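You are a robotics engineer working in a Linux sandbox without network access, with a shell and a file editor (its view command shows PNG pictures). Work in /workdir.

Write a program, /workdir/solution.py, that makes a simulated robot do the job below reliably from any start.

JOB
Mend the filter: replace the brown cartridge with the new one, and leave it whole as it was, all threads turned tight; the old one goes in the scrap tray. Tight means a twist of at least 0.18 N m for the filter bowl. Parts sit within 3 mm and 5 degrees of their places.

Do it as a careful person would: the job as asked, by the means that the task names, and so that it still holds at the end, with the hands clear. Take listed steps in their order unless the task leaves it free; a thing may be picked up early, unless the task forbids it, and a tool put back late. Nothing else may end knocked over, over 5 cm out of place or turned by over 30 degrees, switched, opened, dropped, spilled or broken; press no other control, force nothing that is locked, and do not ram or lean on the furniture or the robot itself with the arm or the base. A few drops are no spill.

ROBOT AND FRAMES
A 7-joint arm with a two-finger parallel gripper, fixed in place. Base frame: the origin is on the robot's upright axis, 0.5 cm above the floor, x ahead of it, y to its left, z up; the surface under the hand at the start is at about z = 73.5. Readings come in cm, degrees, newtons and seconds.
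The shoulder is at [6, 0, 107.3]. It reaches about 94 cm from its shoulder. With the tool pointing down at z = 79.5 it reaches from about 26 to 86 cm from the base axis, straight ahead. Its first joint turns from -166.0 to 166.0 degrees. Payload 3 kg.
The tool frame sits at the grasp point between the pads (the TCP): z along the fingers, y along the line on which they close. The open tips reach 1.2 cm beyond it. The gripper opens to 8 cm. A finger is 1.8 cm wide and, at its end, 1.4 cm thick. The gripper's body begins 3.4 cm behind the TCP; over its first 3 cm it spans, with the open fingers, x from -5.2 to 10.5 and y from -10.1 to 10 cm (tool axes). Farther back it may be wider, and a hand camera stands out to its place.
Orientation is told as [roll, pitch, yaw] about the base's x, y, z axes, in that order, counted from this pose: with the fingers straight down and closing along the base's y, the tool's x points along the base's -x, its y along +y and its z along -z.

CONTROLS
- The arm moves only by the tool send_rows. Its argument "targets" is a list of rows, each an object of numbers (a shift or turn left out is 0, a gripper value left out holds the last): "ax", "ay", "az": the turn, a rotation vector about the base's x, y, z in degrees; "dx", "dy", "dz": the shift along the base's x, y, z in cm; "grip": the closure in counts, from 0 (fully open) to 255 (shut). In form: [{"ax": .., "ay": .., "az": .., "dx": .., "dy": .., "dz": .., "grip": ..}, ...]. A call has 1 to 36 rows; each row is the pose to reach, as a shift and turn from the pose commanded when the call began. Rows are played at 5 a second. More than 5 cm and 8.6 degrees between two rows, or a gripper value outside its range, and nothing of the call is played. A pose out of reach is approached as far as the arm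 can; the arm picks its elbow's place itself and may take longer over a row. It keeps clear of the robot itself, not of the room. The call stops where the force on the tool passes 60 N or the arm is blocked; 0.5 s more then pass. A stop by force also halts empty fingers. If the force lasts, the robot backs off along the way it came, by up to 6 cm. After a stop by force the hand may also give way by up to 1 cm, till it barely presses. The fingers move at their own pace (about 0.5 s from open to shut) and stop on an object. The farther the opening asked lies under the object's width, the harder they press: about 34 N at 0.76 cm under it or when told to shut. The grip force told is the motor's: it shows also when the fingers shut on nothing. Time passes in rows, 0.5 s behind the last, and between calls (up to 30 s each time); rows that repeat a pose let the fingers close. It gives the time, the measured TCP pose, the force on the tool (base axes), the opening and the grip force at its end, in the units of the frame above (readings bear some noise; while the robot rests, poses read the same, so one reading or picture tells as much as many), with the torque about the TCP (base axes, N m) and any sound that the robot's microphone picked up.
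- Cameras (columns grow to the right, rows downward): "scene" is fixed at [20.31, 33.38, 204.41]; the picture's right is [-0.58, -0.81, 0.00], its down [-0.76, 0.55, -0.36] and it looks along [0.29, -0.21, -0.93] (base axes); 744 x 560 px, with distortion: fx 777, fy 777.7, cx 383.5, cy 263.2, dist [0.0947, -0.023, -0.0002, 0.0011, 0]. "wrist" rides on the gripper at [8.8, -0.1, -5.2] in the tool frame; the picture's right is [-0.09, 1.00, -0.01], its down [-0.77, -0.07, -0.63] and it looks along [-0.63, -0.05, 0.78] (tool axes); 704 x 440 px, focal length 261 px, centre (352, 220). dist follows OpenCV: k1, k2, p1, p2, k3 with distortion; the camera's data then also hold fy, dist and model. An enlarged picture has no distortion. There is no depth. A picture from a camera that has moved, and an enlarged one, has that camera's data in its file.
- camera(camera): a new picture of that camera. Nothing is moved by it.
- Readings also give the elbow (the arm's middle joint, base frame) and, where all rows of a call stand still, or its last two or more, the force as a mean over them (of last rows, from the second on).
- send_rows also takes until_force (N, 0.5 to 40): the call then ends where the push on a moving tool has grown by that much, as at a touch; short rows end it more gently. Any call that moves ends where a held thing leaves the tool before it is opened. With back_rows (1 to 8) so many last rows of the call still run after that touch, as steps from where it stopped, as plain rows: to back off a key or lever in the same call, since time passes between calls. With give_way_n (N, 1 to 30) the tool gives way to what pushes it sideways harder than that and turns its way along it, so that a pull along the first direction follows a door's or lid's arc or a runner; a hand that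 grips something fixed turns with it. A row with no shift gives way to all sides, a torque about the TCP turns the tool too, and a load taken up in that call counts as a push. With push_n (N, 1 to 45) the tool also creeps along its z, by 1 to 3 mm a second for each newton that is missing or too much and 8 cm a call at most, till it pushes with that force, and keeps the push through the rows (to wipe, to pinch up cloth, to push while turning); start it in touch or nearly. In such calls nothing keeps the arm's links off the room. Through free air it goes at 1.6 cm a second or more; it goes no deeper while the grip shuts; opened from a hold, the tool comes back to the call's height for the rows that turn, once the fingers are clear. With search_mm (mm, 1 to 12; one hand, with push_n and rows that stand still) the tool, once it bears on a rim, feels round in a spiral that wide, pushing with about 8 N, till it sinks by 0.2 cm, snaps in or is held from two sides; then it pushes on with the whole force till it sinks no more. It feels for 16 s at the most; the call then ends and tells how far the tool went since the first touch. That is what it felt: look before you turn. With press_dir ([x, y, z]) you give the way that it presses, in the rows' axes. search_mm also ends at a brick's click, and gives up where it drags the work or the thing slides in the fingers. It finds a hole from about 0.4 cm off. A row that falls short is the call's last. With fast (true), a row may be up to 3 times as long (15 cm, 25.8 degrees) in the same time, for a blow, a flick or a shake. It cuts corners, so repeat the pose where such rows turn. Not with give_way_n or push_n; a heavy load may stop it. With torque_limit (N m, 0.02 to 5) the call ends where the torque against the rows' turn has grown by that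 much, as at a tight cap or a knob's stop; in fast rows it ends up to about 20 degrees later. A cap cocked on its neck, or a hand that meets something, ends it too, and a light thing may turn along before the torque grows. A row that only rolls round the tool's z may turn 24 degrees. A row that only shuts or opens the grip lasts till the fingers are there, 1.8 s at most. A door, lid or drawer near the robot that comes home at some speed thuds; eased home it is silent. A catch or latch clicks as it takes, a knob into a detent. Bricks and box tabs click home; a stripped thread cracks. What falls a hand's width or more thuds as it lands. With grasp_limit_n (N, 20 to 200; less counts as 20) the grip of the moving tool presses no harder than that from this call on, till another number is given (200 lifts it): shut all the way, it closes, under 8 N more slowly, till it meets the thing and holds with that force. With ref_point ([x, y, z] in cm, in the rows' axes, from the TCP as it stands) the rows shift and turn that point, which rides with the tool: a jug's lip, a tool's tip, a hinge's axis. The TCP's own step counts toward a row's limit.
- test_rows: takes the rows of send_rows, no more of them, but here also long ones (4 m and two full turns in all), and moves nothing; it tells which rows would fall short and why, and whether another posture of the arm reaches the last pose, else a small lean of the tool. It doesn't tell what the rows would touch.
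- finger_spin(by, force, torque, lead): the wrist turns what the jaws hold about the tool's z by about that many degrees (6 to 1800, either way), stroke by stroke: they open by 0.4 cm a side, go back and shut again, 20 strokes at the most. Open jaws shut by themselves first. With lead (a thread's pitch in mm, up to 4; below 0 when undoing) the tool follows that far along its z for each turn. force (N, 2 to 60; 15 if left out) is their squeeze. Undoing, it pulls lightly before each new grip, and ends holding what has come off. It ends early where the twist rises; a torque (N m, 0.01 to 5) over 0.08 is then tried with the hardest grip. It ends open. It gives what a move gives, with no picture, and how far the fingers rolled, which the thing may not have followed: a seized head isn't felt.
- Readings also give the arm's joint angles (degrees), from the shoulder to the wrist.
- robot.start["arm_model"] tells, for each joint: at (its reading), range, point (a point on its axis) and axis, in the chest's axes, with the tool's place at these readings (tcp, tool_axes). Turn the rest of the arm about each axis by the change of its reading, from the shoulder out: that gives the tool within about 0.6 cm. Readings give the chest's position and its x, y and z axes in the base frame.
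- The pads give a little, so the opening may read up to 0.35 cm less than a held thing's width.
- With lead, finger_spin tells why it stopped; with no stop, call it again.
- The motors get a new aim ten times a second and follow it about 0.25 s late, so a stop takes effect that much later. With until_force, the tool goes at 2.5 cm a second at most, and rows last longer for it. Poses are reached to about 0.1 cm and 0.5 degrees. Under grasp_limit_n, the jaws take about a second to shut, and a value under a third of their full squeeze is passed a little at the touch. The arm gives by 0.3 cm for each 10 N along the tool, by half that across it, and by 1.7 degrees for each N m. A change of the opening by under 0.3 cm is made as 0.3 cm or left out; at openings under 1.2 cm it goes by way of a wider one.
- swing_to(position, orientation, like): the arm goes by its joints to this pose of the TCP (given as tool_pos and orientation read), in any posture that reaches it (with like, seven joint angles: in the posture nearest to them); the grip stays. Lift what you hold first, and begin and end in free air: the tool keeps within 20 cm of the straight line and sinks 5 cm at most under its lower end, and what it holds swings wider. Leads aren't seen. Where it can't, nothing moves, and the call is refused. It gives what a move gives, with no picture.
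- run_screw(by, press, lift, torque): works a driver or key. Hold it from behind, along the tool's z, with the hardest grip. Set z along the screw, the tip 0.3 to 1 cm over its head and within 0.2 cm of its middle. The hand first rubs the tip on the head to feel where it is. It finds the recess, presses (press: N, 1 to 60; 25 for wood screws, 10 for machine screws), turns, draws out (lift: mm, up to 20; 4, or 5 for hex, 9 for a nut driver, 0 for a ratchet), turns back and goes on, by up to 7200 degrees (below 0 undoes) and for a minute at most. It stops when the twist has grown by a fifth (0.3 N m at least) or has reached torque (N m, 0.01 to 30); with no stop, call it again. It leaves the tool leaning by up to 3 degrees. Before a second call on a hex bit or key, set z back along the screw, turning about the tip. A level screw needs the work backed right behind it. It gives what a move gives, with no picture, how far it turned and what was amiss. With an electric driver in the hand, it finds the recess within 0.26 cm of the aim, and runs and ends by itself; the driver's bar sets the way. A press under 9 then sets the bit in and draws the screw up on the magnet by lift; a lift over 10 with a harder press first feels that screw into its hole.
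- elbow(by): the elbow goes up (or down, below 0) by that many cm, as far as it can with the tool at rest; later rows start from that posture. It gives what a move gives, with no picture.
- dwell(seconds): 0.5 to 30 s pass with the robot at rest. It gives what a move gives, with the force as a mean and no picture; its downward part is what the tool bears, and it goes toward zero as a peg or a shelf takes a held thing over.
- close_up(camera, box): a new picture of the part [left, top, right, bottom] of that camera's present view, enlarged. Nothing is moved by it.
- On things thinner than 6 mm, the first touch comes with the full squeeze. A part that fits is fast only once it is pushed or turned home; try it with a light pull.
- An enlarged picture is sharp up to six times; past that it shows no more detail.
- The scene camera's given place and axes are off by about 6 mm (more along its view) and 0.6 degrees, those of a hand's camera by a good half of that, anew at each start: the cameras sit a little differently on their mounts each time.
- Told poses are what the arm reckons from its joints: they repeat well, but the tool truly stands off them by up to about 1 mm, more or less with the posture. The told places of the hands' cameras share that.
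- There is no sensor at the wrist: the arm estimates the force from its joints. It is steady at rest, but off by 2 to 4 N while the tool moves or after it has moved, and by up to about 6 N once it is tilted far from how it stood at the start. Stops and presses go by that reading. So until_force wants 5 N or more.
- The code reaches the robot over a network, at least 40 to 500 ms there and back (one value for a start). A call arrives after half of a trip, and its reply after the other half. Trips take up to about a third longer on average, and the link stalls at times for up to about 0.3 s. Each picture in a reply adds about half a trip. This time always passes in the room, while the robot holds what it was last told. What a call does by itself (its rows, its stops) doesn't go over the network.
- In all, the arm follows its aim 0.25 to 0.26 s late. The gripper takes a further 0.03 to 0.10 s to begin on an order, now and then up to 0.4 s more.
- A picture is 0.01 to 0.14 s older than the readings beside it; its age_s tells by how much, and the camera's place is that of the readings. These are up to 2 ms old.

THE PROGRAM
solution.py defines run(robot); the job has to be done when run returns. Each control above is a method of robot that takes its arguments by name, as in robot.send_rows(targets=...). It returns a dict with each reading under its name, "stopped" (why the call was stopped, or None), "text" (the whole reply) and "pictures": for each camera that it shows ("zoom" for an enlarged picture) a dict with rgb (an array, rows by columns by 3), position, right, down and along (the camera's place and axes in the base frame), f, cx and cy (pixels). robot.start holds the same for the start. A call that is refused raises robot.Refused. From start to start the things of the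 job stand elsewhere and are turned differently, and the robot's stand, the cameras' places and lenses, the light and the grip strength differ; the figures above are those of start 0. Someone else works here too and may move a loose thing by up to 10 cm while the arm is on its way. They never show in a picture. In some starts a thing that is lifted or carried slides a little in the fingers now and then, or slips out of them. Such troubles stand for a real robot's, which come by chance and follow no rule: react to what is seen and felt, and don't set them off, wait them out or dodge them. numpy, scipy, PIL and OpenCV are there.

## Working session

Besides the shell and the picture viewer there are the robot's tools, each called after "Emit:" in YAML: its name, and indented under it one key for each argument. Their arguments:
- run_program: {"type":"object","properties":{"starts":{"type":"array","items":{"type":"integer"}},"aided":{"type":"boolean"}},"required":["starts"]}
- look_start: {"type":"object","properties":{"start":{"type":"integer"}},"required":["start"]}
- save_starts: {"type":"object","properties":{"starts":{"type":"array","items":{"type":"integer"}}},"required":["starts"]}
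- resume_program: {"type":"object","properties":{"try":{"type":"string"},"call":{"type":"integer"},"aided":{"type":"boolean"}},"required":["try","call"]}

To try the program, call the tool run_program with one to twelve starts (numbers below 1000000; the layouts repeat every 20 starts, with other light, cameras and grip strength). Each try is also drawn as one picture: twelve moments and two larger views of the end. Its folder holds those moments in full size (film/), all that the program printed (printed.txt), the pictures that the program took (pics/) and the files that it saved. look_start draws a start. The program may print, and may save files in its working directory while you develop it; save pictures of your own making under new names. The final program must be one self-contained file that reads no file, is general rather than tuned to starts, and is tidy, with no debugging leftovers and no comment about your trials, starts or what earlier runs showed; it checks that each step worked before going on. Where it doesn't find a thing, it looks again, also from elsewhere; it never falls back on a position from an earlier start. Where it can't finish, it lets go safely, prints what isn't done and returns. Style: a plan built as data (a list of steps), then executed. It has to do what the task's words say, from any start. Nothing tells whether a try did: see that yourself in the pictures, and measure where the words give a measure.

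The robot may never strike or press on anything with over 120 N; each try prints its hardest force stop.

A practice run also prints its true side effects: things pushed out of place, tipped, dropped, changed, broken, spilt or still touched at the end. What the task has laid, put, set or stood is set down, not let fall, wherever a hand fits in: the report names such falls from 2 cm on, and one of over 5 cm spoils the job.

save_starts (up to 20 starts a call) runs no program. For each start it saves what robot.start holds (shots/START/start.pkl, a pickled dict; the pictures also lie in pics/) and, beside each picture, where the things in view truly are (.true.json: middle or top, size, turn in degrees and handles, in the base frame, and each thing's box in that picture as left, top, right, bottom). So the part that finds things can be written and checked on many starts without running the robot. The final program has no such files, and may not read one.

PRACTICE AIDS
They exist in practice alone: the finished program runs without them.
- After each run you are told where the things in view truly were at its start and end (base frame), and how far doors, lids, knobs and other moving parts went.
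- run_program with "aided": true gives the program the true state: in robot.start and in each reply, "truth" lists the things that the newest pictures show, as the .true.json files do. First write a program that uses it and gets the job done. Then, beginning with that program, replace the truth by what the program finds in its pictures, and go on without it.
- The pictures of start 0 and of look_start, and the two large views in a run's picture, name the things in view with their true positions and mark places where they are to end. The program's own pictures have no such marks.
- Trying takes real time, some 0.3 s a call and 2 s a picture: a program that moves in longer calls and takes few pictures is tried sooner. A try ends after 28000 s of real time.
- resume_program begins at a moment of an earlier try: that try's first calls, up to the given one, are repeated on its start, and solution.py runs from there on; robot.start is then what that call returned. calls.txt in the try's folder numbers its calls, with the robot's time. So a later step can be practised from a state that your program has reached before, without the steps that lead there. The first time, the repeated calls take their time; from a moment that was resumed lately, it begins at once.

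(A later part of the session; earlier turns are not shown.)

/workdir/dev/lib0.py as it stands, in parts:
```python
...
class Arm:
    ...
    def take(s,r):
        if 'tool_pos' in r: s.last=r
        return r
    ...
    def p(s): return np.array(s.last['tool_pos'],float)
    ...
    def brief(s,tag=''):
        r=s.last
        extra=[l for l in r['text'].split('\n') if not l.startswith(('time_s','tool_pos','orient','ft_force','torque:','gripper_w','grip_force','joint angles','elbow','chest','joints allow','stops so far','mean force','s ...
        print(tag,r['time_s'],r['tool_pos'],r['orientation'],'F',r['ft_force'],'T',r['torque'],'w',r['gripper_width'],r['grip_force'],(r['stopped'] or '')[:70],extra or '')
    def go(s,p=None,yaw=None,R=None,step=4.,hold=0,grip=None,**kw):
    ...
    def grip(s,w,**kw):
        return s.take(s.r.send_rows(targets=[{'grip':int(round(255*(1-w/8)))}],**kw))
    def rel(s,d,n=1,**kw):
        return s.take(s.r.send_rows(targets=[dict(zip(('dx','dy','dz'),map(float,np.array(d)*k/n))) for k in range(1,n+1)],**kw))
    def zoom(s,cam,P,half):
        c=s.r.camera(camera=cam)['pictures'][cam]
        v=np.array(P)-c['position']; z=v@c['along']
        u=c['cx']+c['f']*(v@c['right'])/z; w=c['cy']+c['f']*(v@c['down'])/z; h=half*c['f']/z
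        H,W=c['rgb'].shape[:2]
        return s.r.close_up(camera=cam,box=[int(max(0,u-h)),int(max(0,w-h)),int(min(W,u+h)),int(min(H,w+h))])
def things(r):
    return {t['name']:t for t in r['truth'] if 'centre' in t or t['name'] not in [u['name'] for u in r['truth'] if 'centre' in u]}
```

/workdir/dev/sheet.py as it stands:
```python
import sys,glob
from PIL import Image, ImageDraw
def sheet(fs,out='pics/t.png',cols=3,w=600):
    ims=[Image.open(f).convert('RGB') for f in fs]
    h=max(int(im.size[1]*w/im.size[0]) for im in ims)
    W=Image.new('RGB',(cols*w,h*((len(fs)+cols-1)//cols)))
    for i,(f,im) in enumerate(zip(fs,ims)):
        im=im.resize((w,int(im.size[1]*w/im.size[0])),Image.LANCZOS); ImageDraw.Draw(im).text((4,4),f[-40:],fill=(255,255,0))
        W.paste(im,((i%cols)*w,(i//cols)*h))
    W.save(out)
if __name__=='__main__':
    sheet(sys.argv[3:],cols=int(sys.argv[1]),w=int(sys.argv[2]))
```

```bash
cd /workdir; tail -3 runs/009_start11/calls.txt; cat > dev/e5.py <<'EOF'
def run(robot):
    A=Arm(robot)
    x,y=64.53,37.22; top=90.2; tz=73.6; s=(top-tz)/14.55; ct=87.6; ot=85.8
    yaw=45; F=np.array([x,y]); fw=np.array([np.cos(np.radians(yaw)),np.sin(np.radians(yaw))]); lf=np.array([-fw[1],fw[0]])
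    def tr(*ks):
        T=things(A.last)
        print('      ',[(T[k]['centre'],T[k]['tilt'],T[k]['yaw']) for k in ks if k in T])
        return T
    C,O,N,B='cartridge cover','brown cartridge','new cartridge','filter bowl'
    A.go([x,y,ct+3],yaw)
    Q=F-18*fw-12*lf
    A.go([*Q,A.p[2]],yaw)
    A.go([*Q,tz+2.5+1],yaw); A.brief('over')
    A.rel([0,0,-1.5],n=8,until_force=5); A.brief('set'); tr(C)
    A.grip(5); tr(C)
    A.go([*Q,tz+8],yaw)
    r=A.zoom('wrist',[*Q,tz+1],5)
    A.go([*Q,ot+5],yaw,grip=0)
    A.go([x,y,ot+5],yaw)
    A.zoom('wrist',[x,y,ot-3],7); tr(O)
    A.go([x,y,ot-1.2],yaw,step=1,until_force=8); A.brief('down')
    A.grip(0,grasp_limit_n=25); A.brief('grip')
    A.rel([0,0,5],n=5); A.brief('up')
    A.zoom('wrist',[x,y,ot-3],9); tr(O)
    tt=[45.2,54.4,74.0]
    A.go([*tt[:2],A.p[2]],yaw)
    A.go([*tt[:2],tt[2]+7*s-1.2+1],yaw); A.brief('over')
    A.rel([0,0,-1.5],n=8,until_force=5); A.brief('set')
    A.grip(8); tr(O)
    A.go([*tt[:2],ot+3],yaw)
    r=A.zoom('wrist',tt,12)
    n=[76.9,25.5]
    A.go([*n,ot+3],yaw); A.zoom('wrist',[*n,tz+5],7)
    A.go([*n,tz+8-1.2],yaw,step=1,until_force=8); A.brief('down')
    A.grip(0,grasp_limit_n=25); A.brief('grip'); tr(N)
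    A.rel([0,0,8],n=5); A.brief('up'); tr(N)
    A.go([x,y,A.p[2]],yaw); A.brief('over'); tr(N)
    A.zoom('wrist',[x,y,ot-2],9)
    A.rel([0,0,-4.4],n=15,until_force=6); A.brief('in'); tr(N)
    A.grip(8); tr(N)
    A.go([x,y,ot+5],yaw); A.zoom('wrist',[x,y,ot-2],7)
    T=tr(C); Q=T[C]['centre'][:2]
    A.go([*Q,ot+5],yaw,grip=140)
    A.go([*Q,tz+5],yaw)
    A.go([*Q,tz+2.5],yaw,step=1,until_force=8); A.brief('down')
    A.grip(0,grasp_limit_n=200); A.brief('grip'); tr(C)
    A.go([*Q,ct+2],yaw)
    A.go([x,y,ct+2],yaw); A.zoom('wrist',[x,y,ot],7); tr(C,N)
    for i in range(6):
        A.rel([0,0,-0.45],n=2,until_force=8); A.brief('on'); tr(C,N)
        if A.last['stopped']: break
    A.grip(5); tr(C,N)
    A.go([x,y,top+3],yaw); tr(C,N)
    T=tr(B); P=T[B]['centre'][:2]
    A.go([*P,top+3],yaw,grip=40)
    A.go([*P,T[B]['foot_top_z'][1]-0.4],yaw,step=1,until_force=8); A.brief('down')
    A.grip(0); A.brief('grip'); tr(B)
    A.go([*P,top+11],yaw)
    A.go([x,y,top+11],yaw); A.brief('over'); tr(B); A.zoom('wrist',[x,y,ct],7)
    A.rel([0,0,-11],n=25,until_force=6); A.brief('on'); tr(B,C,N)
    A.zoom('wrist',[x,y,tz+5],5); robot.close_up(camera='scene',box=[325,280,475,430])
EOF
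cat dev/lib0.py dev/e5.py > solution.py
```

```text
89 148.8 s camera
90 149.3 s close_up
91 149.9 s close_up
```

Emit:
resume_program:
  try: "009_start11"
  call: 91
  aided: true

```text
start 11: the program ran to its end; ended at 254 s after 65 calls; force stops 0; side effects: fl bowl is still touched; picture: runs/010_start11/film.png
truly, at the start (base frame, cm): new cartridge middle [76.9, 25.5, 77.6], turned 123.0 degrees; cartridge cover middle [64.5, 37.2, 86.3], turned -45.0 degrees; filter bowl middle [64.5, 37.2, 84.0], turned -45.0 degrees; brown cartridge middle [64.5, 37.2, 81.8], turned -45.0 degrees; scrap tray top [45.2, 54.4, 74.0], turned -41.0 degrees; scrap tray middle [45.2, 54.4, 75.3], turned -41.0 degrees
truly, at the end (base frame, cm): new cartridge middle [64.6, 37.2, 81.8], turned 123.0 degrees; cartridge cover middle [64.6, 37.2, 86.3], turned -45.0 degrees; filter bowl middle [64.5, 37.2, 85.0], turned -17.0 degrees; brown cartridge middle [45.3, 54.5, 78.0], turned -45.0 degrees; scrap tray top [45.2, 54.4, 74.0], turned -41.0 degrees; leaflet middle [74.5, 60.7, 86.0], turned -37.0 degrees; scrap tray middle [45.2, 54.4, 75.3], turned -41.0 degrees
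, 0.0, 45.1] F [-3.0, -1.2, 2.5] T [-0.08, -0.33, 0.08] w 4.03 24.5 stopped in row 15: the force on the tool changed by as much as was ask 
       [([64.6, 37.2, 81.8], 0, 123.0)]
       [([64.6, 37.2, 81.8], 0, 123.0)]
       [([60.4, 16.1, 74.9], 0, -45.0)]
down 216.2 [60.38, 16.06, 76.01] [0.0, 0.3, 45.3] F [-1.6, -4.2, 2.2] T [0.47, -0.33, 0.13] w 3.63 0.0  
grip 217.5 [60.37, 16.05, 76.0] [0.0, 0.3, 45.3] F [-1.6, -4.2, 2.4] T [0.44, -0.33, 0.13] w 1.37 41.2  
       [([60.4, 16.1, 74.9], 0, -45.0)]
       [([64.6, 37.3, 88.5], 0, -45.0), ([64.6, 37.2, 81.8], 0, 123.0)]
on 223.7 [64.52, 37.14, 89.21] [0.0, -0.1, 44.9] F [-1.8, -3.1, -0.3] T [0.28, -0.26, 0.01] w 1.37 40.7  
       [([64.5, 37.2, 88.1], 0, -45.0), ([64.6, 37.2, 81.8], 0, 123.0)]
on 224.9 [64.55, 37.18, 88.74] [0.0, -0.1, 44.9] F [-1.9, -1.2, -0.1] T [0.13, -0.24, 0.05] w 1.37 40.6  
       [([64.6, 37.2, 87.7], 0, -45.0), ([64.6, 37.2, 81.8], 0, 123.0)]
on 226.2 [64.55, 37.18, 88.26] [0.0, -0.1, 44.9] F [-0.2, -1.3, 0.8] T [0.09, -0.1, 0.17] w 1.37 40.5  
       [([64.6, 37.2, 87.2], 0, -45.0), ([64.6, 37.2, 81.8], 0, 123.0)]
on 227.5 [64.54, 37.16, 87.85] [0.0, -0.1, 44.9] F [-0.5, -1.4, -0.1] T [0.22, -0.1, 0.15] w 1.37 40.4  
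       [([64.6, 37.2, 86.8], 0, -45.0), ([64.6, 37.2, 81.8], 0, 123.0)]
on 228.8 [64.54, 37.19, 87.4] [0.0, -0.1, 44.9] F [-0.1, -2.6, 2.2] T [0.24, -0.07, 0.21] w 1.37 40.7  
       [([64.6, 37.2, 86.3], 0, -45.0), ([64.6, 37.2, 81.8], 0, 123.0)]
on 230.1 [64.58, 37.21, 87.4] [0.0, 0.0, 44.9] F [-1.6, -3.7, 8.5] T [0.16, 0.06, 0.2] w 1.37 40.9  
       [([64.6, 37.2, 86.3], 0, -45.0), ([64.6, 37.2, 81.8], 0, 123.0)]
       [([64.6, 37.2, 86.3], 0, -45.0), ([64.6, 37.2, 81.8], 0, 123.0)]
       [([64.6, 37.2, 86.3], 0, -45.0), ([64.6, 37.2, 81.8], 0, 123.0)]
       [([43.4, 27.4, 79.7], 0, -16.0)]
down 239.4 [43.42, 27.39, 85.49] [0.0, 0.0, 44.9] F [-0.8, -3.2, 0.7] T [0.41, -0.07, 0.19] w 6.77 0.1  
grip 241.2 [43.39, 27.39, 85.52] [0.1, 0.3, 44.9] F [-1.1, -2.4, 0.8] T [0.17, -0.2, 0.11] w 3.55 41.1  
       [([43.4, 27.4, 79.8], 0, -16.0)]
over 245.0 [64.65, 37.28, 101.15] [0.1, -0.1, 44.9] F [-2.5, -1.4, 0.0] T [0.19, -0.3, 0.07] w 3.55 40.7  
       [([64.7, 37.3, 95.4], 0, -16.0)]
on 252.1 [64.58, 37.24, 90.77] [0.1, -0.2, 44.9] F [-1.2, -0.2, 0.9] T [0.06, -0.29, 0.16] w 3.55 41.6 stopped in row 25: the force on the tool changed by as much as was ask 
       [([64.5, 37.2, 85.0], 0, -17.0), ([64.6, 37.2, 86.3], 0, -45.0), ([64.6, 37.2, 81.8], 0, 123.0)]
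```

```bash
cd /workdir; d=$(ls -d runs/* | tail -1); cut -c1-170 $d/printed.txt | head -28; ls $d/pics/*zoom.png; tail -1 $d/calls.txt; python3 dev/sheet.py 3 560 $d/pics/*zoom.png
```

```text
over 155.4 [60.36, 16.02, 77.18] [-0.2, -0.2, 44.7] F [-0.9, -1.3, 0.2] T [0.17, -0.04, 0.03] w 1.37 41.0  
set 158.0 [60.34, 16.05, 76.03] [-0.1, -0.1, 44.8] F [-2.4, -0.3, 0.4] T [0.02, -0.19, 0.13] w 1.37 40.6 stopped in row 8: the force on the tool changed by as much as was
       [([60.4, 16.1, 74.9], 0, -45.0)]
       [([60.4, 16.1, 74.9], 0, -45.0)]
       [([64.6, 37.2, 81.8], 0, -44.0)]
down 171.5 [64.48, 37.28, 84.59] [0.1, -0.2, 44.9] F [-1.7, -1.6, -0.3] T [0.26, -0.18, 0.16] w 7.96 0.0  
grip 173.9 [64.49, 37.27, 84.58] [0.1, -0.2, 44.9] F [-1.7, -1.9, 0.1] T [0.29, -0.19, 0.14] w 4.14 24.3  
up 175.8 [64.46, 37.22, 89.62] [0.1, -0.1, 44.8] F [-1.1, -0.8, -0.8] T [0.08, -0.18, 0.14] w 4.14 24.9  
       [([64.5, 37.3, 86.9], 0, -44.0)]
over 180.5 [45.24, 54.45, 81.88] [0.0, 0.1, 44.7] F [-1.1, -2.8, 1.3] T [0.36, -0.14, 0.04] w 4.14 24.7  
set 183.3 [45.25, 54.46, 80.73] [0.0, 0.2, 44.7] F [-1.4, -3.4, 0.8] T [0.25, -0.17, 0.13] w 4.14 24.5 stopped in row 8: the force on the tool changed by as much as was a
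       [([45.3, 54.5, 78.0], 0, -45.0)]
down 195.8 [76.87, 25.46, 80.33] [0.1, 0.0, 44.7] F [-1.7, -1.6, -0.3] T [0.17, -0.16, 0.11] w 7.99 0.1  
grip 198.4 [76.87, 25.44, 80.32] [0.1, 0.0, 44.7] F [-1.6, -1.4, -0.6] T [0.15, -0.12, 0.14] w 4.07 24.6  
       [([76.9, 25.5, 77.6], 0, 123.0)]
up 200.2 [76.82, 25.52, 88.39] [0.1, 0.0, 44.7] F [-0.9, -1.4, -0.4] T [0.05, -0.02, 0.12] w 4.07 25.0  
       [([76.9, 25.5, 85.6], 0, 123.0)]
over 202.1 [64.62, 37.12, 88.34] [-0.1, 0.0, 45.1] F [-1.5, -1.3, 0.5] T [0.14, -0.18, -0.03] w 4.03 24.7  
       [([64.7, 37.2, 85.6], 0, 123.0)]
in 207.0 [64.57, 37.18, 84.56] [0.0, 0.0, 45.1] F [-3.0, -1.2, 2.5] T [-0.08, -0.33, 0.08] w 4.03 24.5 stopped in row 15: the force on the tool changed by as much as was 
       [([64.6, 37.2, 81.8], 0, 123.0)]
       [([64.6, 37.2, 81.8], 0, 123.0)]
       [([60.4, 16.1, 74.9], 0, -45.0)]
down 216.2 [60.38, 16.06, 76.01] [0.0, 0.3, 45.3] F [-1.6, -4.2, 2.2] T [0.47, -0.33, 0.13] w 3.63 0.0  
grip 217.5 [60.37, 16.05, 76.0] [0.0, 0.3, 45.3] F [-1.6, -4.2, 2.4] T [0.44, -0.33, 0.13] w 1.37 41.2  
       [([60.4, 16.1, 74.9], 0, -45.0)]
       [([64.6, 37.3, 88.5], 0, -45.0), ([64.6, 37.2, 81.8], 0, 123.0)]
on 223.7 [64.52, 37.14, 89.21] [0.0, -0.1, 44.9] F [-1.8, -3.1, -0.3] T [0.28, -0.26, 0.01] w 1.37 40.7  
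runs/010_start11/pics/116_zoom.png
runs/010_start11/pics/125_zoom.png
runs/010_start11/pics/130_zoom.png
runs/010_start11/pics/136_zoom.png
runs/010_start11/pics/144_zoom.png
runs/010_start11/pics/147_zoom.png
runs/010_start11/pics/154_zoom.png
runs/010_start11/pics/160_zoom.png
runs/010_start11/pics/169_zoom.png
runs/010_start11/pics/185_zoom.png
runs/010_start11/pics/189_zoom.png
runs/010_start11/pics/190_zoom.png
156 253.4 s close_up
```

View /workdir/pics/t.png

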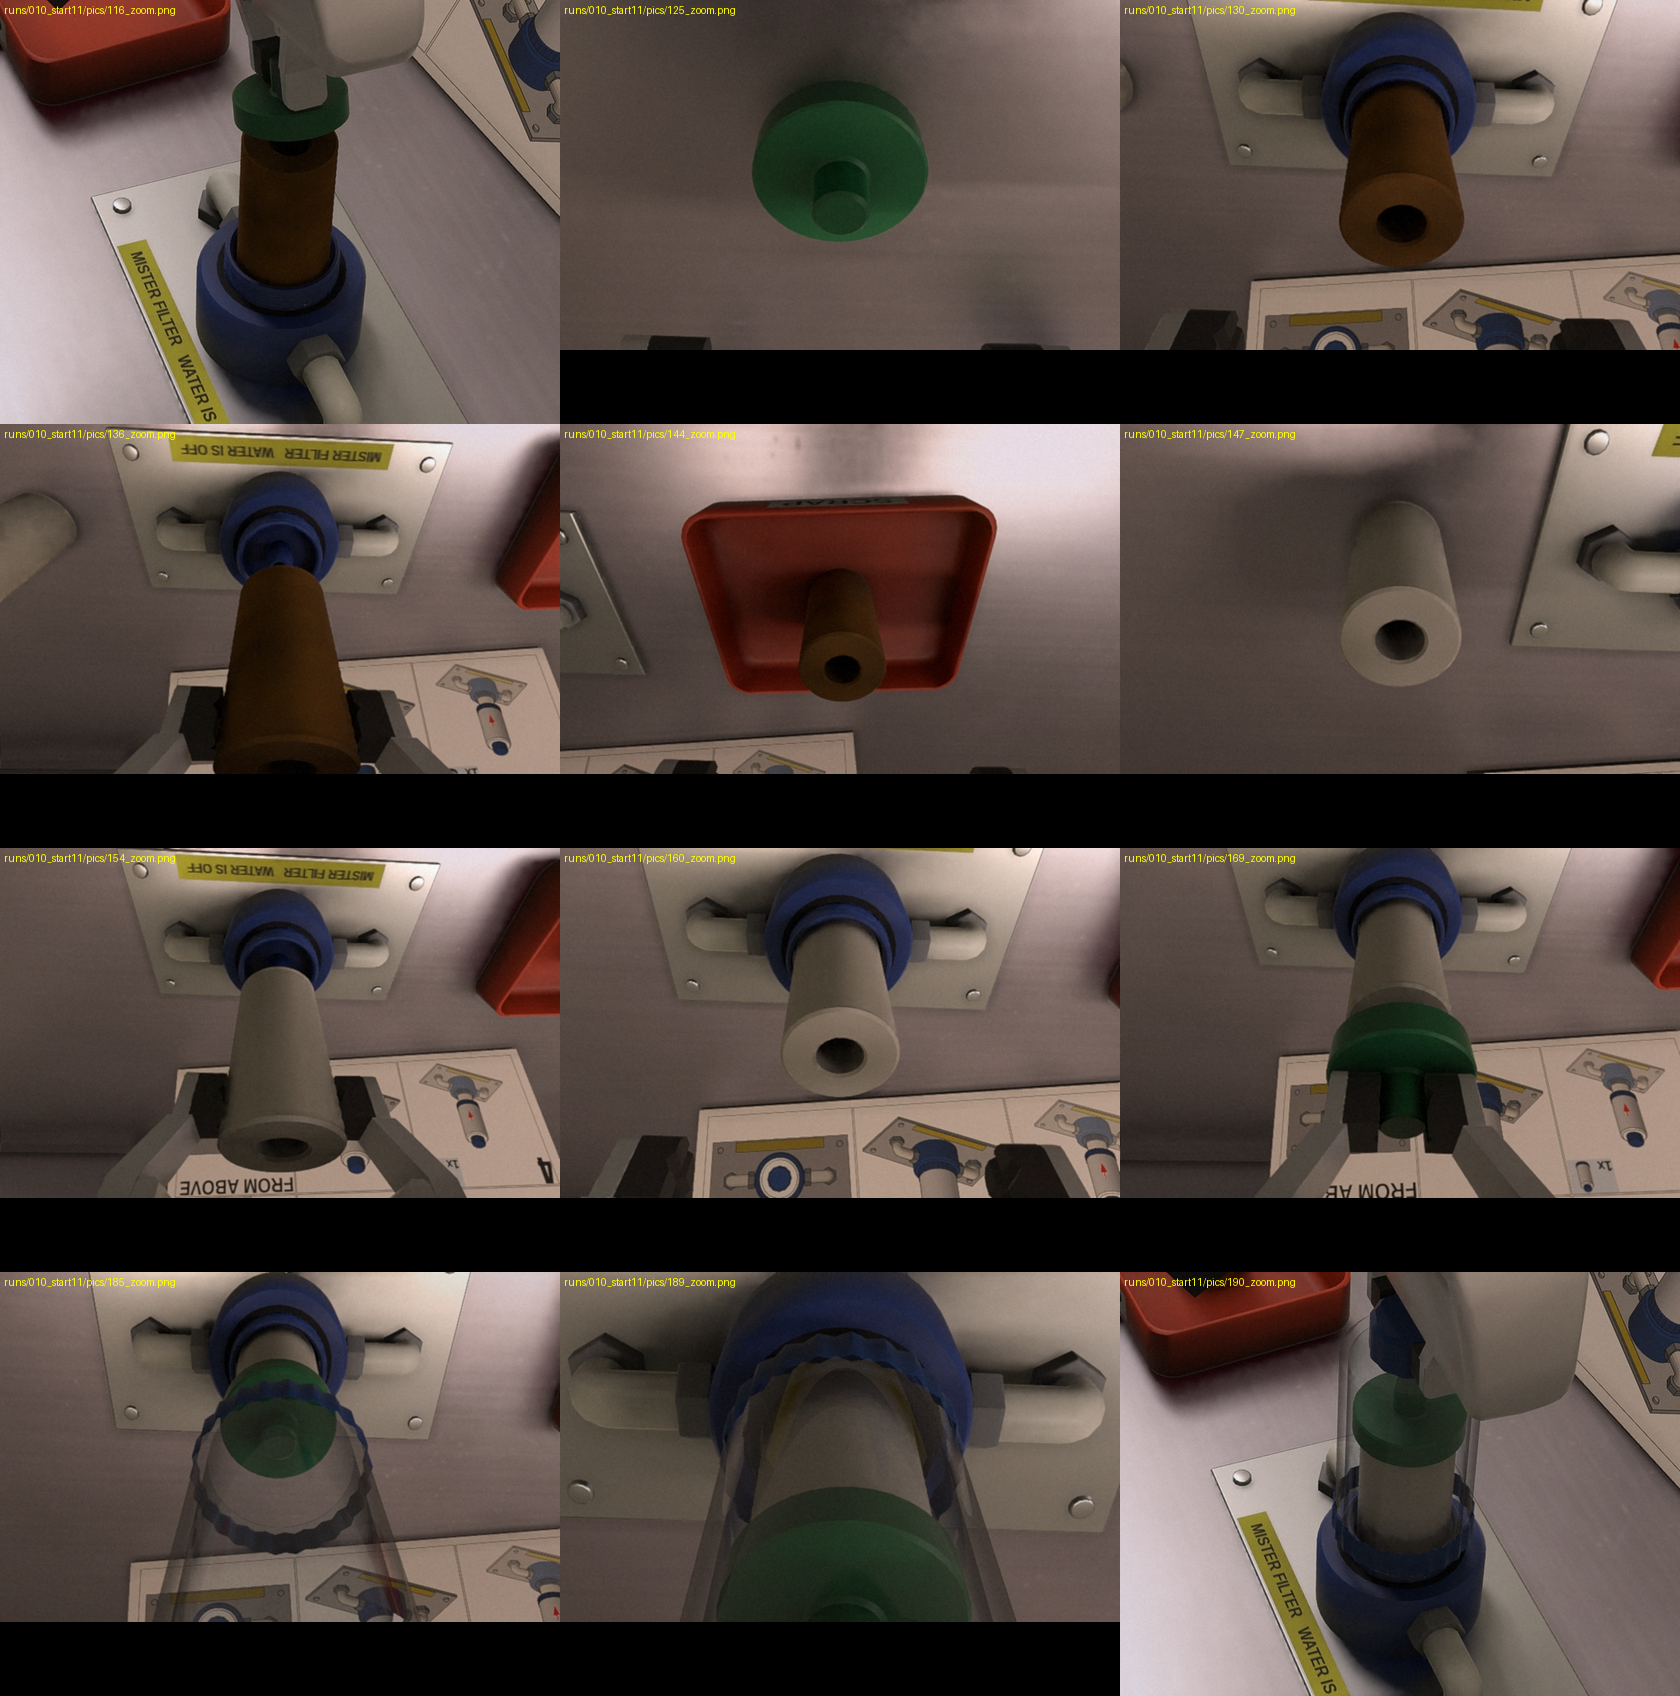

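```bash
cd /workdir; cat > dev/e6.py <<'EOF'
def run(robot):
    A=Arm(robot)
    x,y=64.53,37.22; yaw=45
    B='filter bowl'
    def tr():
        t=things(A.last)[B]; print('      ',t['centre'],t['foot_top_z'],t['tilt'],t['yaw'])
    z=A.p[2]
    A.take(robot.send_rows(targets=[{'az':-8*(i+1)} for i in range(10)],push_n=5,torque_limit=0.4)); A.brief('turn'); tr()
    for k in range(9):
        z=A.p[2]
        A.grip(5.5)
        a=yaw+100-A.yaw; m=int(np.ceil(abs(a)/23))
        A.take(robot.send_rows(targets=[{'az':a*(i+1)/m} for i in range(m)]))
        A.go([x,y,z],yaw+100)
        A.grip(0); A.brief('grip')
        A.take(robot.send_rows(targets=[{'az':-7.5*(i+1),'dz':-0.3*7.5*(i+1)/360} for i in range(24)],torque_limit=0.4)); A.brief('turn'); tr()
        if A.last['stopped']: print(A.last['stopped']); break
    for i in range(14):
        A.take(robot.send_rows(targets=[{'az':-2}])); A.brief('more'); tr()
EOF
cat dev/lib0.py dev/e6.py > solution.py
```

```text
(no output)
```

Emit:
resume_program:
  try: "010_start11"
  call: 156
  aided: true

```text
start 11: the program ran to its end; ended at 350 s after 45 calls; force stops 0; side effects: fl bowl is still touched; picture: runs/011_start11/film.png
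truly, at the start (base frame, cm): new cartridge middle [76.9, 25.5, 77.6], turned 123.0 degrees; cartridge cover middle [64.5, 37.2, 86.3], turned -45.0 degrees; filter bowl middle [64.5, 37.2, 84.0], turned -45.0 degrees; brown cartridge middle [64.5, 37.2, 81.8], turned -45.0 degrees; scrap tray top [45.2, 54.4, 74.0], turned -41.0 degrees; scrap tray middle [45.2, 54.4, 75.3], turned -41.0 degrees
truly, at the end (base frame, cm): new cartridge middle [64.6, 37.2, 81.8], turned 123.0 degrees; cartridge cover middle [64.6, 37.2, 86.3], turned -45.0 degrees; filter bowl middle [64.5, 37.2, 84.0], turned -39.0 degrees; brown cartridge middle [45.3, 54.5, 78.0], turned -45.0 degrees; scrap tray top [45.2, 54.4, 74.0], turned -41.0 degrees; leaflet middle [74.5, 60.7, 86.0], turned -37.0 degrees; scrap tray middle [45.2, 54.4, 75.3], turned -41.0 degrees
] T [0.29, -0.34, 0.07] w 3.51 41.2  
turn 334.3 [64.5, 37.24, 89.95] [0.1, 0.0, 15.2] F [-2.8, -4.1, 1.6] T [0.3, -0.22, 0.05] w 3.48 39.4 stopped in row 19: the torque grew by the amount asked; the commanded  
       [64.5, 37.2, 84.1] [77.9, 90.2] 0 -36.0
stopped in row 19: the torque grew by the amount asked; the commanded pose is now the measured one
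more 335.4 [64.5, 37.24, 89.95] [0.1, 0.0, 14.1] F [-2.0, -3.2, 2.9] T [0.3, -0.23, 0.26] w 3.48 39.1  
       [64.5, 37.2, 84.1] [77.9, 90.2] 0 -37.0
more 336.4 [64.49, 37.24, 89.95] [0.1, 0.0, 12.5] F [-1.9, -3.1, 0.4] T [0.32, -0.16, 0.59] w 3.48 40.2  
       [64.5, 37.2, 84.0] [77.9, 90.2] 0 -39.0
more 337.5 [64.48, 37.23, 89.95] [0.0, -0.1, 10.7] F [-2.5, -2.2, 1.3] T [0.18, -0.32, 0.8] w 3.48 38.8  
       [64.5, 37.2, 84.0] [77.9, 90.2] 0 -39.0
more 338.5 [64.49, 37.24, 89.95] [0.0, -0.1, 8.8] F [-2.6, -0.7, 0.9] T [0.02, -0.47, 0.93] w 3.48 38.7  
       [64.5, 37.2, 84.0] [77.9, 90.2] 0 -39.0
more 339.6 [64.49, 37.24, 89.96] [0.0, -0.1, 7.4] F [-2.2, -1.3, 0.7] T [0.07, -0.4, 1.07] w 3.48 38.5  
       [64.5, 37.2, 84.0] [77.9, 90.2] 0 -39.0
more 340.7 [64.5, 37.24, 89.96] [0.0, -0.1, 5.7] F [-0.5, -2.3, 1.4] T [0.0, -0.37, 1.25] w 3.48 37.7  
       [64.5, 37.2, 84.0] [77.9, 90.2] 0 -39.0
more 341.8 [64.51, 37.24, 89.96] [0.0, -0.2, 4.0] F [-0.2, -0.7, 1.0] T [-0.07, -0.21, 1.6] w 3.48 38.6  
       [64.5, 37.2, 84.0] [77.9, 90.2] 0 -39.0
more 342.9 [64.52, 37.24, 89.96] [0.0, -0.2, 2.1] F [-1.0, -1.4, 1.9] T [0.01, -0.31, 1.62] w 3.48 39.4  
       [64.5, 37.2, 84.0] [77.9, 90.2] 0 -39.0
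more 344.0 [64.53, 37.24, 89.96] [0.0, -0.2, -0.3] F [-2.3, -1.5, 1.4] T [0.08, -0.28, 1.41] w 3.51 39.6  
       [64.5, 37.2, 84.0] [77.9, 90.2] 0 -39.0
more 345.1 [64.52, 37.24, 89.96] [0.0, -0.2, -2.2] F [-1.7, -1.8, 1.7] T [0.15, -0.22, 1.36] w 3.51 40.9  
       [64.5, 37.2, 84.0] [77.9, 90.2] 0 -39.0
more 346.1 [64.51, 37.24, 89.96] [0.0, -0.2, -4.4] F [-1.1, -1.6, 1.2] T [0.14, -0.16, 1.29] w 3.51 41.7  
       [64.5, 37.2, 84.0] [77.9, 90.2] 0 -39.0
more 347.2 [64.5, 37.25, 89.96] [0.0, -0.2, -6.5] F [-0.8, -2.9, 1.8] T [0.2, -0.18, 1.21] w 3.55 41.5  
       [64.5, 37.2, 84.0] [77.9, 90.2] 0 -39.0
more 348.3 [64.49, 37.25, 89.96] [0.0, -0.2, -8.6] F [-1.4, -2.2, 1.2] T [0.14, -0.14, 1.25] w 3.55 41.1  
       [64.5, 37.2, 84.0] [77.9, 90.2] 0 -39.0
more 349.3 [64.47, 37.25, 89.96] [0.0, -0.3, -10.7] F [-2.0, -2.6, 0.5] T [0.17, -0.19, 1.18] w 3.55 40.5  
       [64.5, 37.2, 84.0] [77.9, 90.2] 0 -39.0
```

```bash
cd /workdir; d=$(ls -d runs/* | tail -1); cut -c1-200 $d/printed.txt | head -30
```

```text
turn 256.5 [64.59, 37.21, 90.74] [0.0, -0.2, -35.1] F [-2.6, -4.3, 4.6] T [0.13, -0.31, 0.2] w 3.55 40.4  
       [64.5, 37.2, 85.0] [78.8, 91.1] 0 -97.0
grip 263.6 [64.52, 37.25, 90.74] [-0.2, -0.4, 144.3] F [-1.4, -2.6, 0.1] T [0.18, -0.24, -0.01] w 3.51 40.9  
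turn 270.8 [64.58, 37.24, 90.58] [-0.2, -0.4, -35.7] F [-2.5, -3.1, 1.4] T [0.37, -0.35, 0.08] w 3.51 40.6  
       [64.5, 37.2, 84.8] [78.6, 91.0] 0 90.0
grip 277.6 [64.55, 37.26, 90.61] [0.1, 0.0, 144.6] F [-2.1, -1.8, 1.7] T [0.14, -0.26, 0.08] w 3.51 41.4  
turn 283.3 [64.56, 37.22, 90.47] [0.1, 0.0, -35.1] F [-2.2, -3.1, 1.6] T [0.27, -0.37, 0.1] w 3.51 40.8  
       [64.5, 37.2, 84.6] [78.5, 90.8] 0 -90.0
grip 290.0 [64.55, 37.23, 90.49] [0.1, 0.0, 144.8] F [-3.1, -0.7, 1.9] T [0.01, -0.36, -0.03] w 3.51 40.9  
turn 298.8 [64.52, 37.23, 90.34] [0.0, 0.0, -35.4] F [-1.2, -2.3, 0.5] T [0.21, -0.06, 0.07] w 3.51 40.8  
       [64.5, 37.2, 84.5] [78.3, 90.6] 0 90.0
grip 305.3 [64.52, 37.22, 90.32] [0.0, 0.0, 144.5] F [-1.7, -1.8, -0.3] T [0.04, -0.27, 0.17] w 3.51 41.1  
turn 311.1 [64.57, 37.23, 90.18] [0.0, 0.0, -35.8] F [-1.8, -2.0, 0.9] T [0.21, -0.25, -0.04] w 3.51 40.9  
       [64.5, 37.2, 84.3] [78.2, 90.5] 0 -90.0
grip 317.6 [64.46, 37.31, 90.22] [-0.1, 0.0, 144.3] F [-4.9, -4.2, 2.1] T [0.23, -0.08, 0.11] w 3.51 40.8  
turn 323.3 [64.62, 37.16, 90.06] [-0.1, -0.1, -36.0] F [0.1, -5.5, -0.5] T [0.36, -0.21, 0.09] w 3.51 41.2  
       [64.5, 37.2, 84.2] [78.0, 90.3] 0 90.0
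grip 329.8 [64.6, 37.21, 90.07] [-0.2, 0.0, 144.6] F [-2.4, -2.8, -0.1] T [0.29, -0.34, 0.07] w 3.51 41.2  
turn 334.3 [64.5, 37.24, 89.95] [0.1, 0.0, 15.2] F [-2.8, -4.1, 1.6] T [0.3, -0.22, 0.05] w 3.48 39.4 stopped in row 19: the torque grew by the amount asked; the commanded  
       [64.5, 37.2, 84.1] [77.9, 90.2] 0 -36.0
stopped in row 19: the torque grew by the amount asked; the commanded pose is now the measured one
more 335.4 [64.5, 37.24, 89.95] [0.1, 0.0, 14.1] F [-2.0, -3.2, 2.9] T [0.3, -0.23, 0.26] w 3.48 39.1  
       [64.5, 37.2, 84.1] [77.9, 90.2] 0 -37.0
more 336.4 [64.49, 37.24, 89.95] [0.1, 0.0, 12.5] F [-1.9, -3.1, 0.4] T [0.32, -0.16, 0.59] w 3.48 40.2  
       [64.5, 37.2, 84.0] [77.9, 90.2] 0 -39.0
more 337.5 [64.48, 37.23, 89.95] [0.0, -0.1, 10.7] F [-2.5, -2.2, 1.3] T [0.18, -0.32, 0.8] w 3.48 38.8  
       [64.5, 37.2, 84.0] [77.9, 90.2] 0 -39.0
more 338.5 [64.49, 37.24, 89.95] [0.0, -0.1, 8.8] F [-2.6, -0.7, 0.9] T [0.02, -0.47, 0.93] w 3.48 38.7  
       [64.5, 37.2, 84.0] [77.9, 90.2] 0 -39.0
more 339.6 [64.49, 37.24, 89.96] [0.0, -0.1, 7.4] F [-2.2, -1.3, 0.7] T [0.07, -0.4, 1.07] w 3.48 38.5  
```

```bash
cd /workdir; df -h . | tail -1; python3 -c "
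import pickle,numpy as np
from scipy.spatial.transform import Rotation as Rot
for j in range(0,40,3):
    d=pickle.load(open(f'shots/{j}/start.pkl','rb')); w=d['pictures']['wrist']; s=d['pictures']['scene']
    R=Rot.from_euler('xyz',d['orientation'],degrees=True).as_matrix()@np.diag([-1,1,-1])
    print(j,s.get('model'),s.get('dist'),w.get('model'),w.get('dist'),w['rgb'].shape,(R.T@(w['position']-d['tool_pos'])).round(1),(R.T@w['along']).round(2))
print({(d['pictures']['scene'].get('model'),d['pictures']['wrist'].get('model')) for d in [pickle.load(open(f'shots/{j}/start.pkl','rb')) for j in range(40)]})
"
cat > dev/a1.py <<'EOF'
C,O,N,B='cartridge cover','brown cartridge','new cartridge','filter bowl'
class Stop(Exception): pass
def run(robot):
    shots=[]
    try: job(robot,shots)
    except Stop as e: print('STOP',e)
    finally: pickle.dump(shots,open('shots.pkl','wb'))
def job(robot,shots):
    A=Arm(robot); T={}
    w=robot.start['pictures']['wrist']; R0=A.R.as_matrix()
    mp=R0.T@(w['position']-A.p); mR=R0.T@np.array([w['right'],w['down'],w['along']]).T
    def upd(r=None):
        new=things(r or A.last)
        for k,t in new.items():
            if k in T and k not in held and 'centre' in t and 'centre' in T[k] and np.linalg.norm(np.subtract(t['centre'],T[k]['centre']))>1.2: print('!!MOVED',A.last['time_s'],k,T[k]['centre'],t['centre'],t['tilt'])
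            if 'centre' in t or k not in T or 'centre' not in T[k]: T[k]=t
        for k in held:
            if k in new:
                rel=A.R.inv().apply(np.array(T[k]['centre'])-A.p)
                if held[k] is None: held[k]=rel
                elif np.linalg.norm(rel-held[k])>0.22: print('!!SLID',A.last['time_s'],k,(rel-held[k]).round(2),T[k]['tilt'],A.last['gripper_width']); held[k]=rel
    held={}
    take=A.take
    def take2(r):
        take(r); upd(r)
        ex=[l for l in r['text'].split('\n') if 'sound' in l or 'left the' in l or 'heard' in l]
        if ex: print('!!',r['time_s'],ex)
        return r
    A.take=take2
    upd()
    def snap(tag,cam='wrist',P=None,half=None):
        if P is None: r=robot.camera(camera=cam); pic=r['pictures'][cam]
        else:
            R=A.R.as_matrix(); v=(R@mR).T@(np.array(P)-A.p-R@mp); u=w['cx']+w['f']*v[0]/v[2]; q=w['cy']+w['f']*v[1]/v[2]; h=min(220,max(37,half*w['f']/v[2])); 
            u=np.clip(u,1.6*h,704-1.6*h); q=np.clip(q,h,440-h)
            r=robot.close_up(camera='wrist',box=[int(u-1.6*h),int(q-h),int(u+1.6*h),int(q+h)]); pic=r['pictures']['zoom']
        upd(r); pic=dict(pic); pic['rgb']=cv2.imencode('.png',pic['rgb'])[1]
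        shots.append(dict(tag=tag,cam=cam,pic=pic,p=A.p,o=A.last['orientation'],w=A.last['gripper_width'],T=dict(T)))
    def check(k):
        if A.last['gripper_width']<0.8 or A.last['grip_force']<5 or 'left' in (A.last['stopped'] or ''):
            print(A.last['text']); A.take(robot.dwell(seconds=3)); print(T[k]); snap('lost','scene'); snap('lost'); raise Stop('lost '+k)
    b=T[B]; x,y,_=b['centre']; top=b['foot_top_z'][1]; s=b['size'][2]/10.8; tz=top-14.55*s
    F=np.array([x,y]); yaw=np.degrees(np.arctan2(y,x-6)); fw=np.array([np.cos(np.radians(yaw)),np.sin(np.radians(yaw))]); lf=np.array([-fw[1],fw[0]])
    A.go([*(F-18*fw+6*lf),108],yaw); snap('survey0'); snap('survey0','scene')
    A.go([*(F-18*fw-6*lf),108],yaw); snap('survey1')
    for h,ys in ((11,(-70,10,90)),(3,(90,10,-70))):
        for d in ys:
            A.go([x,y,top+h],yaw+d); snap('cal',P=[x,y,top-1],half=4.5)
    A.grip(0)
    A.rel([0,0,-2.6],n=13,until_force=6); A.brief('touch'); print('top',top)
    shots.append(dict(tag='touch',p=A.p))
    A.go([x,y,top+2.5]); A.grip(6.5)
    z=top-0.4
    for k in range(10):
        if k:
            A.grip(5.5); a=yaw-75-A.yaw; a=-((-a)%360); m=int(np.ceil(abs(a)/23))
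            A.take(robot.send_rows(targets=[{'az':a*(i+1)/m} for i in range(m)]))
        A.go([x,y,z],yaw-75,step=1)
        A.grip(0)
        A.take(robot.send_rows(targets=[{'az':8.18*(i+1),'dz':0.3*8.18*(i+1)/360} for i in range(22)]))
        if k in(0,5): A.brief('turn'); print('   ',T[B]['foot_top_z'],T[B]['yaw'])
        z+=0.15
        if k>=5:
            z0=A.p[2]
            A.rel([0,0,0.6],n=3,until_force=8); A.brief('pull%d'%k)
            if A.p[2]-z0>0.4: break
    held[B]=None; upd()
    A.go([x,y,top+10.5*s],step=2); check(B)
    yaw=b['yaw']+90; fw=np.array([np.cos(np.radians(yaw)),np.sin(np.radians(yaw))]); lf=np.array([-fw[1],fw[0]])
    A.go([x,y,top+10.5*s],yaw); check(B); snap('held_bowl',P=A.p-[0,0,5],half=8)
    def spot(others):
        c=[F+u*fw+v*lf for u in range(-20,-7,2) for v in range(-24,18,2)]
        tray=np.array((T['scrap tray'].get('centre') or T['scrap tray']['top'])[:2])
        return max(c,key=lambda p:min([np.linalg.norm(p-o) for o in others+[F,tray,np.array(T[N]['centre'][:2])]]+[19])-0.02*np.linalg.norm(p-F))
    def setdown(k,P,floor):
        A.go([*P,A.p[2]],yaw); check(k)
        A.go([*P,A.p[2]-T[k]['foot_top_z'][0]+floor+1.5],yaw,step=2); check(k)
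        A.rel([0,0,-2.5],n=10,until_force=6); A.brief('set'); check(k); held.clear()
        A.grip(A.last['gripper_width']+2.5)
        A.go([*P,tz+20],yaw); snap('after '+k); print('   ',T[k])
    def pick(k,depth,**kw):
        for i in range(3):
            c=T[k]['centre']; t=T[k]['foot_top_z'][1]
            A.go([*c[:2],max(A.p[2],tz+20)],yaw,grip=0); snap('far '+k)
            if np.linalg.norm(np.subtract(c,T[k]['centre']))>0.3: continue
            A.go([*c[:2],t+3],yaw); snap('near '+k,P=[*c[:2],t-1.5],half=5)
            if np.linalg.norm(np.subtract(c,T[k]['centre']))<0.3: break
            A.go([*c[:2],tz+20],yaw)
        A.go([*c[:2],t-depth],yaw,step=1,until_force=8)
        A.grip(0,**kw); A.brief('grip '+k); held[k]=None; upd()
    P=spot([]); setdown(B,P,tz)
    pick(C,0.1); ot=T[O]['foot_top_z'][1]; ct=T[C]['foot_top_z'][1]
    A.rel([0,0,0.7]); check(C); print('   came along:',T[O]['foot_top_z'][1]-ot); A.rel([0,0,-0.7],n=3,until_force=6)
    piv=np.array([*(F+1.85*s*lf),ot-0.4]); a=-3*fw
    A.take(robot.send_rows(targets=[{'ax':a[0]*i,'ay':a[1]*i} for i in range(1,6)],ref_point=list(piv-A.p))); A.brief('tilt'); check(C)
    A.rel([0,0,1.5],n=2); check(C); A.go([x,y,ct+3],yaw); check(C); snap('held_cover',P=A.p-[0,0,2.5],half=5.5); print('   ',T[O])
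    if T[O]['foot_top_z'][1]>ot+1: raise Stop('came along')
    A.go([x,y,tz+20],yaw); check(C)
    setdown(C,spot([P]),tz)
    pick(O,1.4)
    A.go([x,y,tz+21],yaw,step=1.5); A.brief('lift'); check(O); snap('held_old',P=A.p-[0,0,3],half=7); snap('held_old_wide')
    tr=T['scrap tray']; setdown(O,np.array((tr.get('centre') or tr['top'])[:2]),tz+0.4)
    snap('mid','scene')
    A.go([x,y,tz+20],yaw); A.go([x,y,tz+13],yaw); snap('head',P=[x,y,tz+4],half=5); A.go([x,y,tz+20],yaw)
    def fit(k,tag,foot,half):
        A.go([x,y,A.p[2]],yaw); check(k)
        A.go(A.p+[*(F-T[k]['centre'][:2]),foot-T[k]['foot_top_z'][0]],yaw,step=2); check(k); snap(tag,P=A.p-[0,0,half/2],half=half)
    pick(N,1.4); A.go([*A.p[:2],tz+21],yaw,step=2); check(N)
    fit(N,'held_new',tz+3.7*s+3,7); A.rel([0,0,-4],n=12,until_force=7); A.brief('in'); check(N); held.clear(); A.grip(7); A.go([x,y,tz+20],yaw); snap('seated_new',P=[x,y,ot-2],half=5); print('   ',T[N])
    pick(C,0.1); A.go([*A.p[:2],tz+20],yaw,step=2); check(C)
    fit(C,'held_cover2',ot+1.5,5.5); A.rel([0,0,-3.2],n=10,until_force=8); A.brief('on'); check(C); held.clear(); A.grip(5); A.go([x,y,tz+20],yaw); snap('seated_cover',P=[x,y,ot],half=5); print('   ',T[C])
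    pick(B,0.4); A.go([*A.p[:2],top+11*s],yaw,step=2); check(B)
    fit(B,'held_bowl2',ct+1,8); A.rel([0,0,-11],n=25,until_force=7); A.brief('on'); check(B); held.clear(); print('   ',T[B])
    yaw=np.degrees(np.arctan2(y,x-6))
    A.take(robot.send_rows(targets=[{'az':-7.5*(i+1)} for i in range(8)],push_n=5,torque_limit=0.4))
    for k in range(10):
        z=A.p[2]
        A.grip(5.5)
        a=(yaw+105-A.yaw)%360; m=int(np.ceil(abs(a)/23))
        A.take(robot.send_rows(targets=[{'az':a*(i+1)/m} for i in range(m)]))
        A.go([x,y,z],yaw+105)
        A.grip(0)
        A.take(robot.send_rows(targets=[{'az':-8.18*(i+1),'dz':-0.3*8.18*(i+1)/360} for i in range(22)],torque_limit=0.45))
        if A.last['stopped']: break
    A.brief('turn%d'%k)
    for i in range(12):
        A.take(robot.send_rows(targets=[{'az':-1.5}])); print(A.last['torque'][2],T[B]['yaw'],end='; ')
        if A.last['torque'][2]>0.65: break
    A.grip(6.5); A.go([x,y,top+3]); snap('end',P=[x,y,top-1],half=4.5); A.go([x,y,top+15],yaw); print('\n   ',T[B],b)
EOF
cat dev/lib0.py dev/a1.py > solution.py
```

```text
/dev/vda        252G  1.6G   80G   2% /
0 radial [ 0.0947 -0.023  -0.0002  0.0011  0.    ] None None (440, 704, 3) [ 8.9 -0.2 -5.2] [-0.63 -0.05  0.78]
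3 radial [ 0.0639 -0.014  -0.0005 -0.0012  0.    ] None None (440, 704, 3) [ 9.4 -0.5 -5.2] [-0.5  -0.03  0.87]
6 radial [ 0.1    -0.0159 -0.0011  0.0008  0.    ] None None (440, 704, 3) [ 9.4  0.2 -5.1] [-0.53 -0.03  0.84]
9 radial [ 0.0529 -0.021   0.0007  0.0007  0.    ] None None (440, 704, 3) [ 8.8  0.  -5.2] [-0.63 -0.02  0.78]
12 radial [ 0.1    -0.0263  0.0003 -0.002   0.    ] None None (440, 704, 3) [ 9.5 -0.4 -5.1] [-0.55 -0.05  0.83]
15 radial [ 0.1    -0.0303  0.001  -0.0003  0.    ] None None (440, 704, 3) [ 9.6  0.1 -5.2] [-0.52 -0.03  0.85]
18 radial [ 0.0753 -0.0115  0.0011 -0.0004  0.    ] None None (440, 704, 3) [ 8.6 -0.6 -5.1] [-0.52 -0.04  0.85]
21 radial [ 0.0649  0.0004 -0.0013 -0.001   0.    ] None None (440, 704, 3) [ 9.   0.5 -4.7] [-0.58  0.03  0.81]
24 radial [ 0.1    -0.0259 -0.0001  0.0012  0.    ] None None (440, 704, 3) [ 9.2 -0.  -4.8] [-0.56 -0.05  0.83]
27 radial [ 0.0921 -0.0262 -0.0001 -0.0005  0.    ] None None (440, 704, 3) [ 8.8  0.3 -4.8] [-0.51  0.02  0.86]
30 radial [ 0.0652 -0.0324  0.0003  0.0019  0.    ] None None (440, 704, 3) [ 9.  -0.3 -4.9] [-0.63 -0.06  0.78]
33 radial [ 0.0724 -0.0225  0.0002 -0.0012  0.    ] None None (440, 704, 3) [ 8.7  0.4 -4.7] [-0.57 -0.    0.82]
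36 radial [ 0.0529 -0.02   -0.0006 -0.0005  0.    ] None None (440, 704, 3) [ 8.8  0.1 -4.7] [-0.61  0.01  0.79]
39 radial [ 0.0697 -0.0168  0.0007 -0.0002  0.    ] None None (440, 704, 3) [ 8.9 -0.3 -4.8] [-0.53  0.01  0.85]
{('radial', None)}
```

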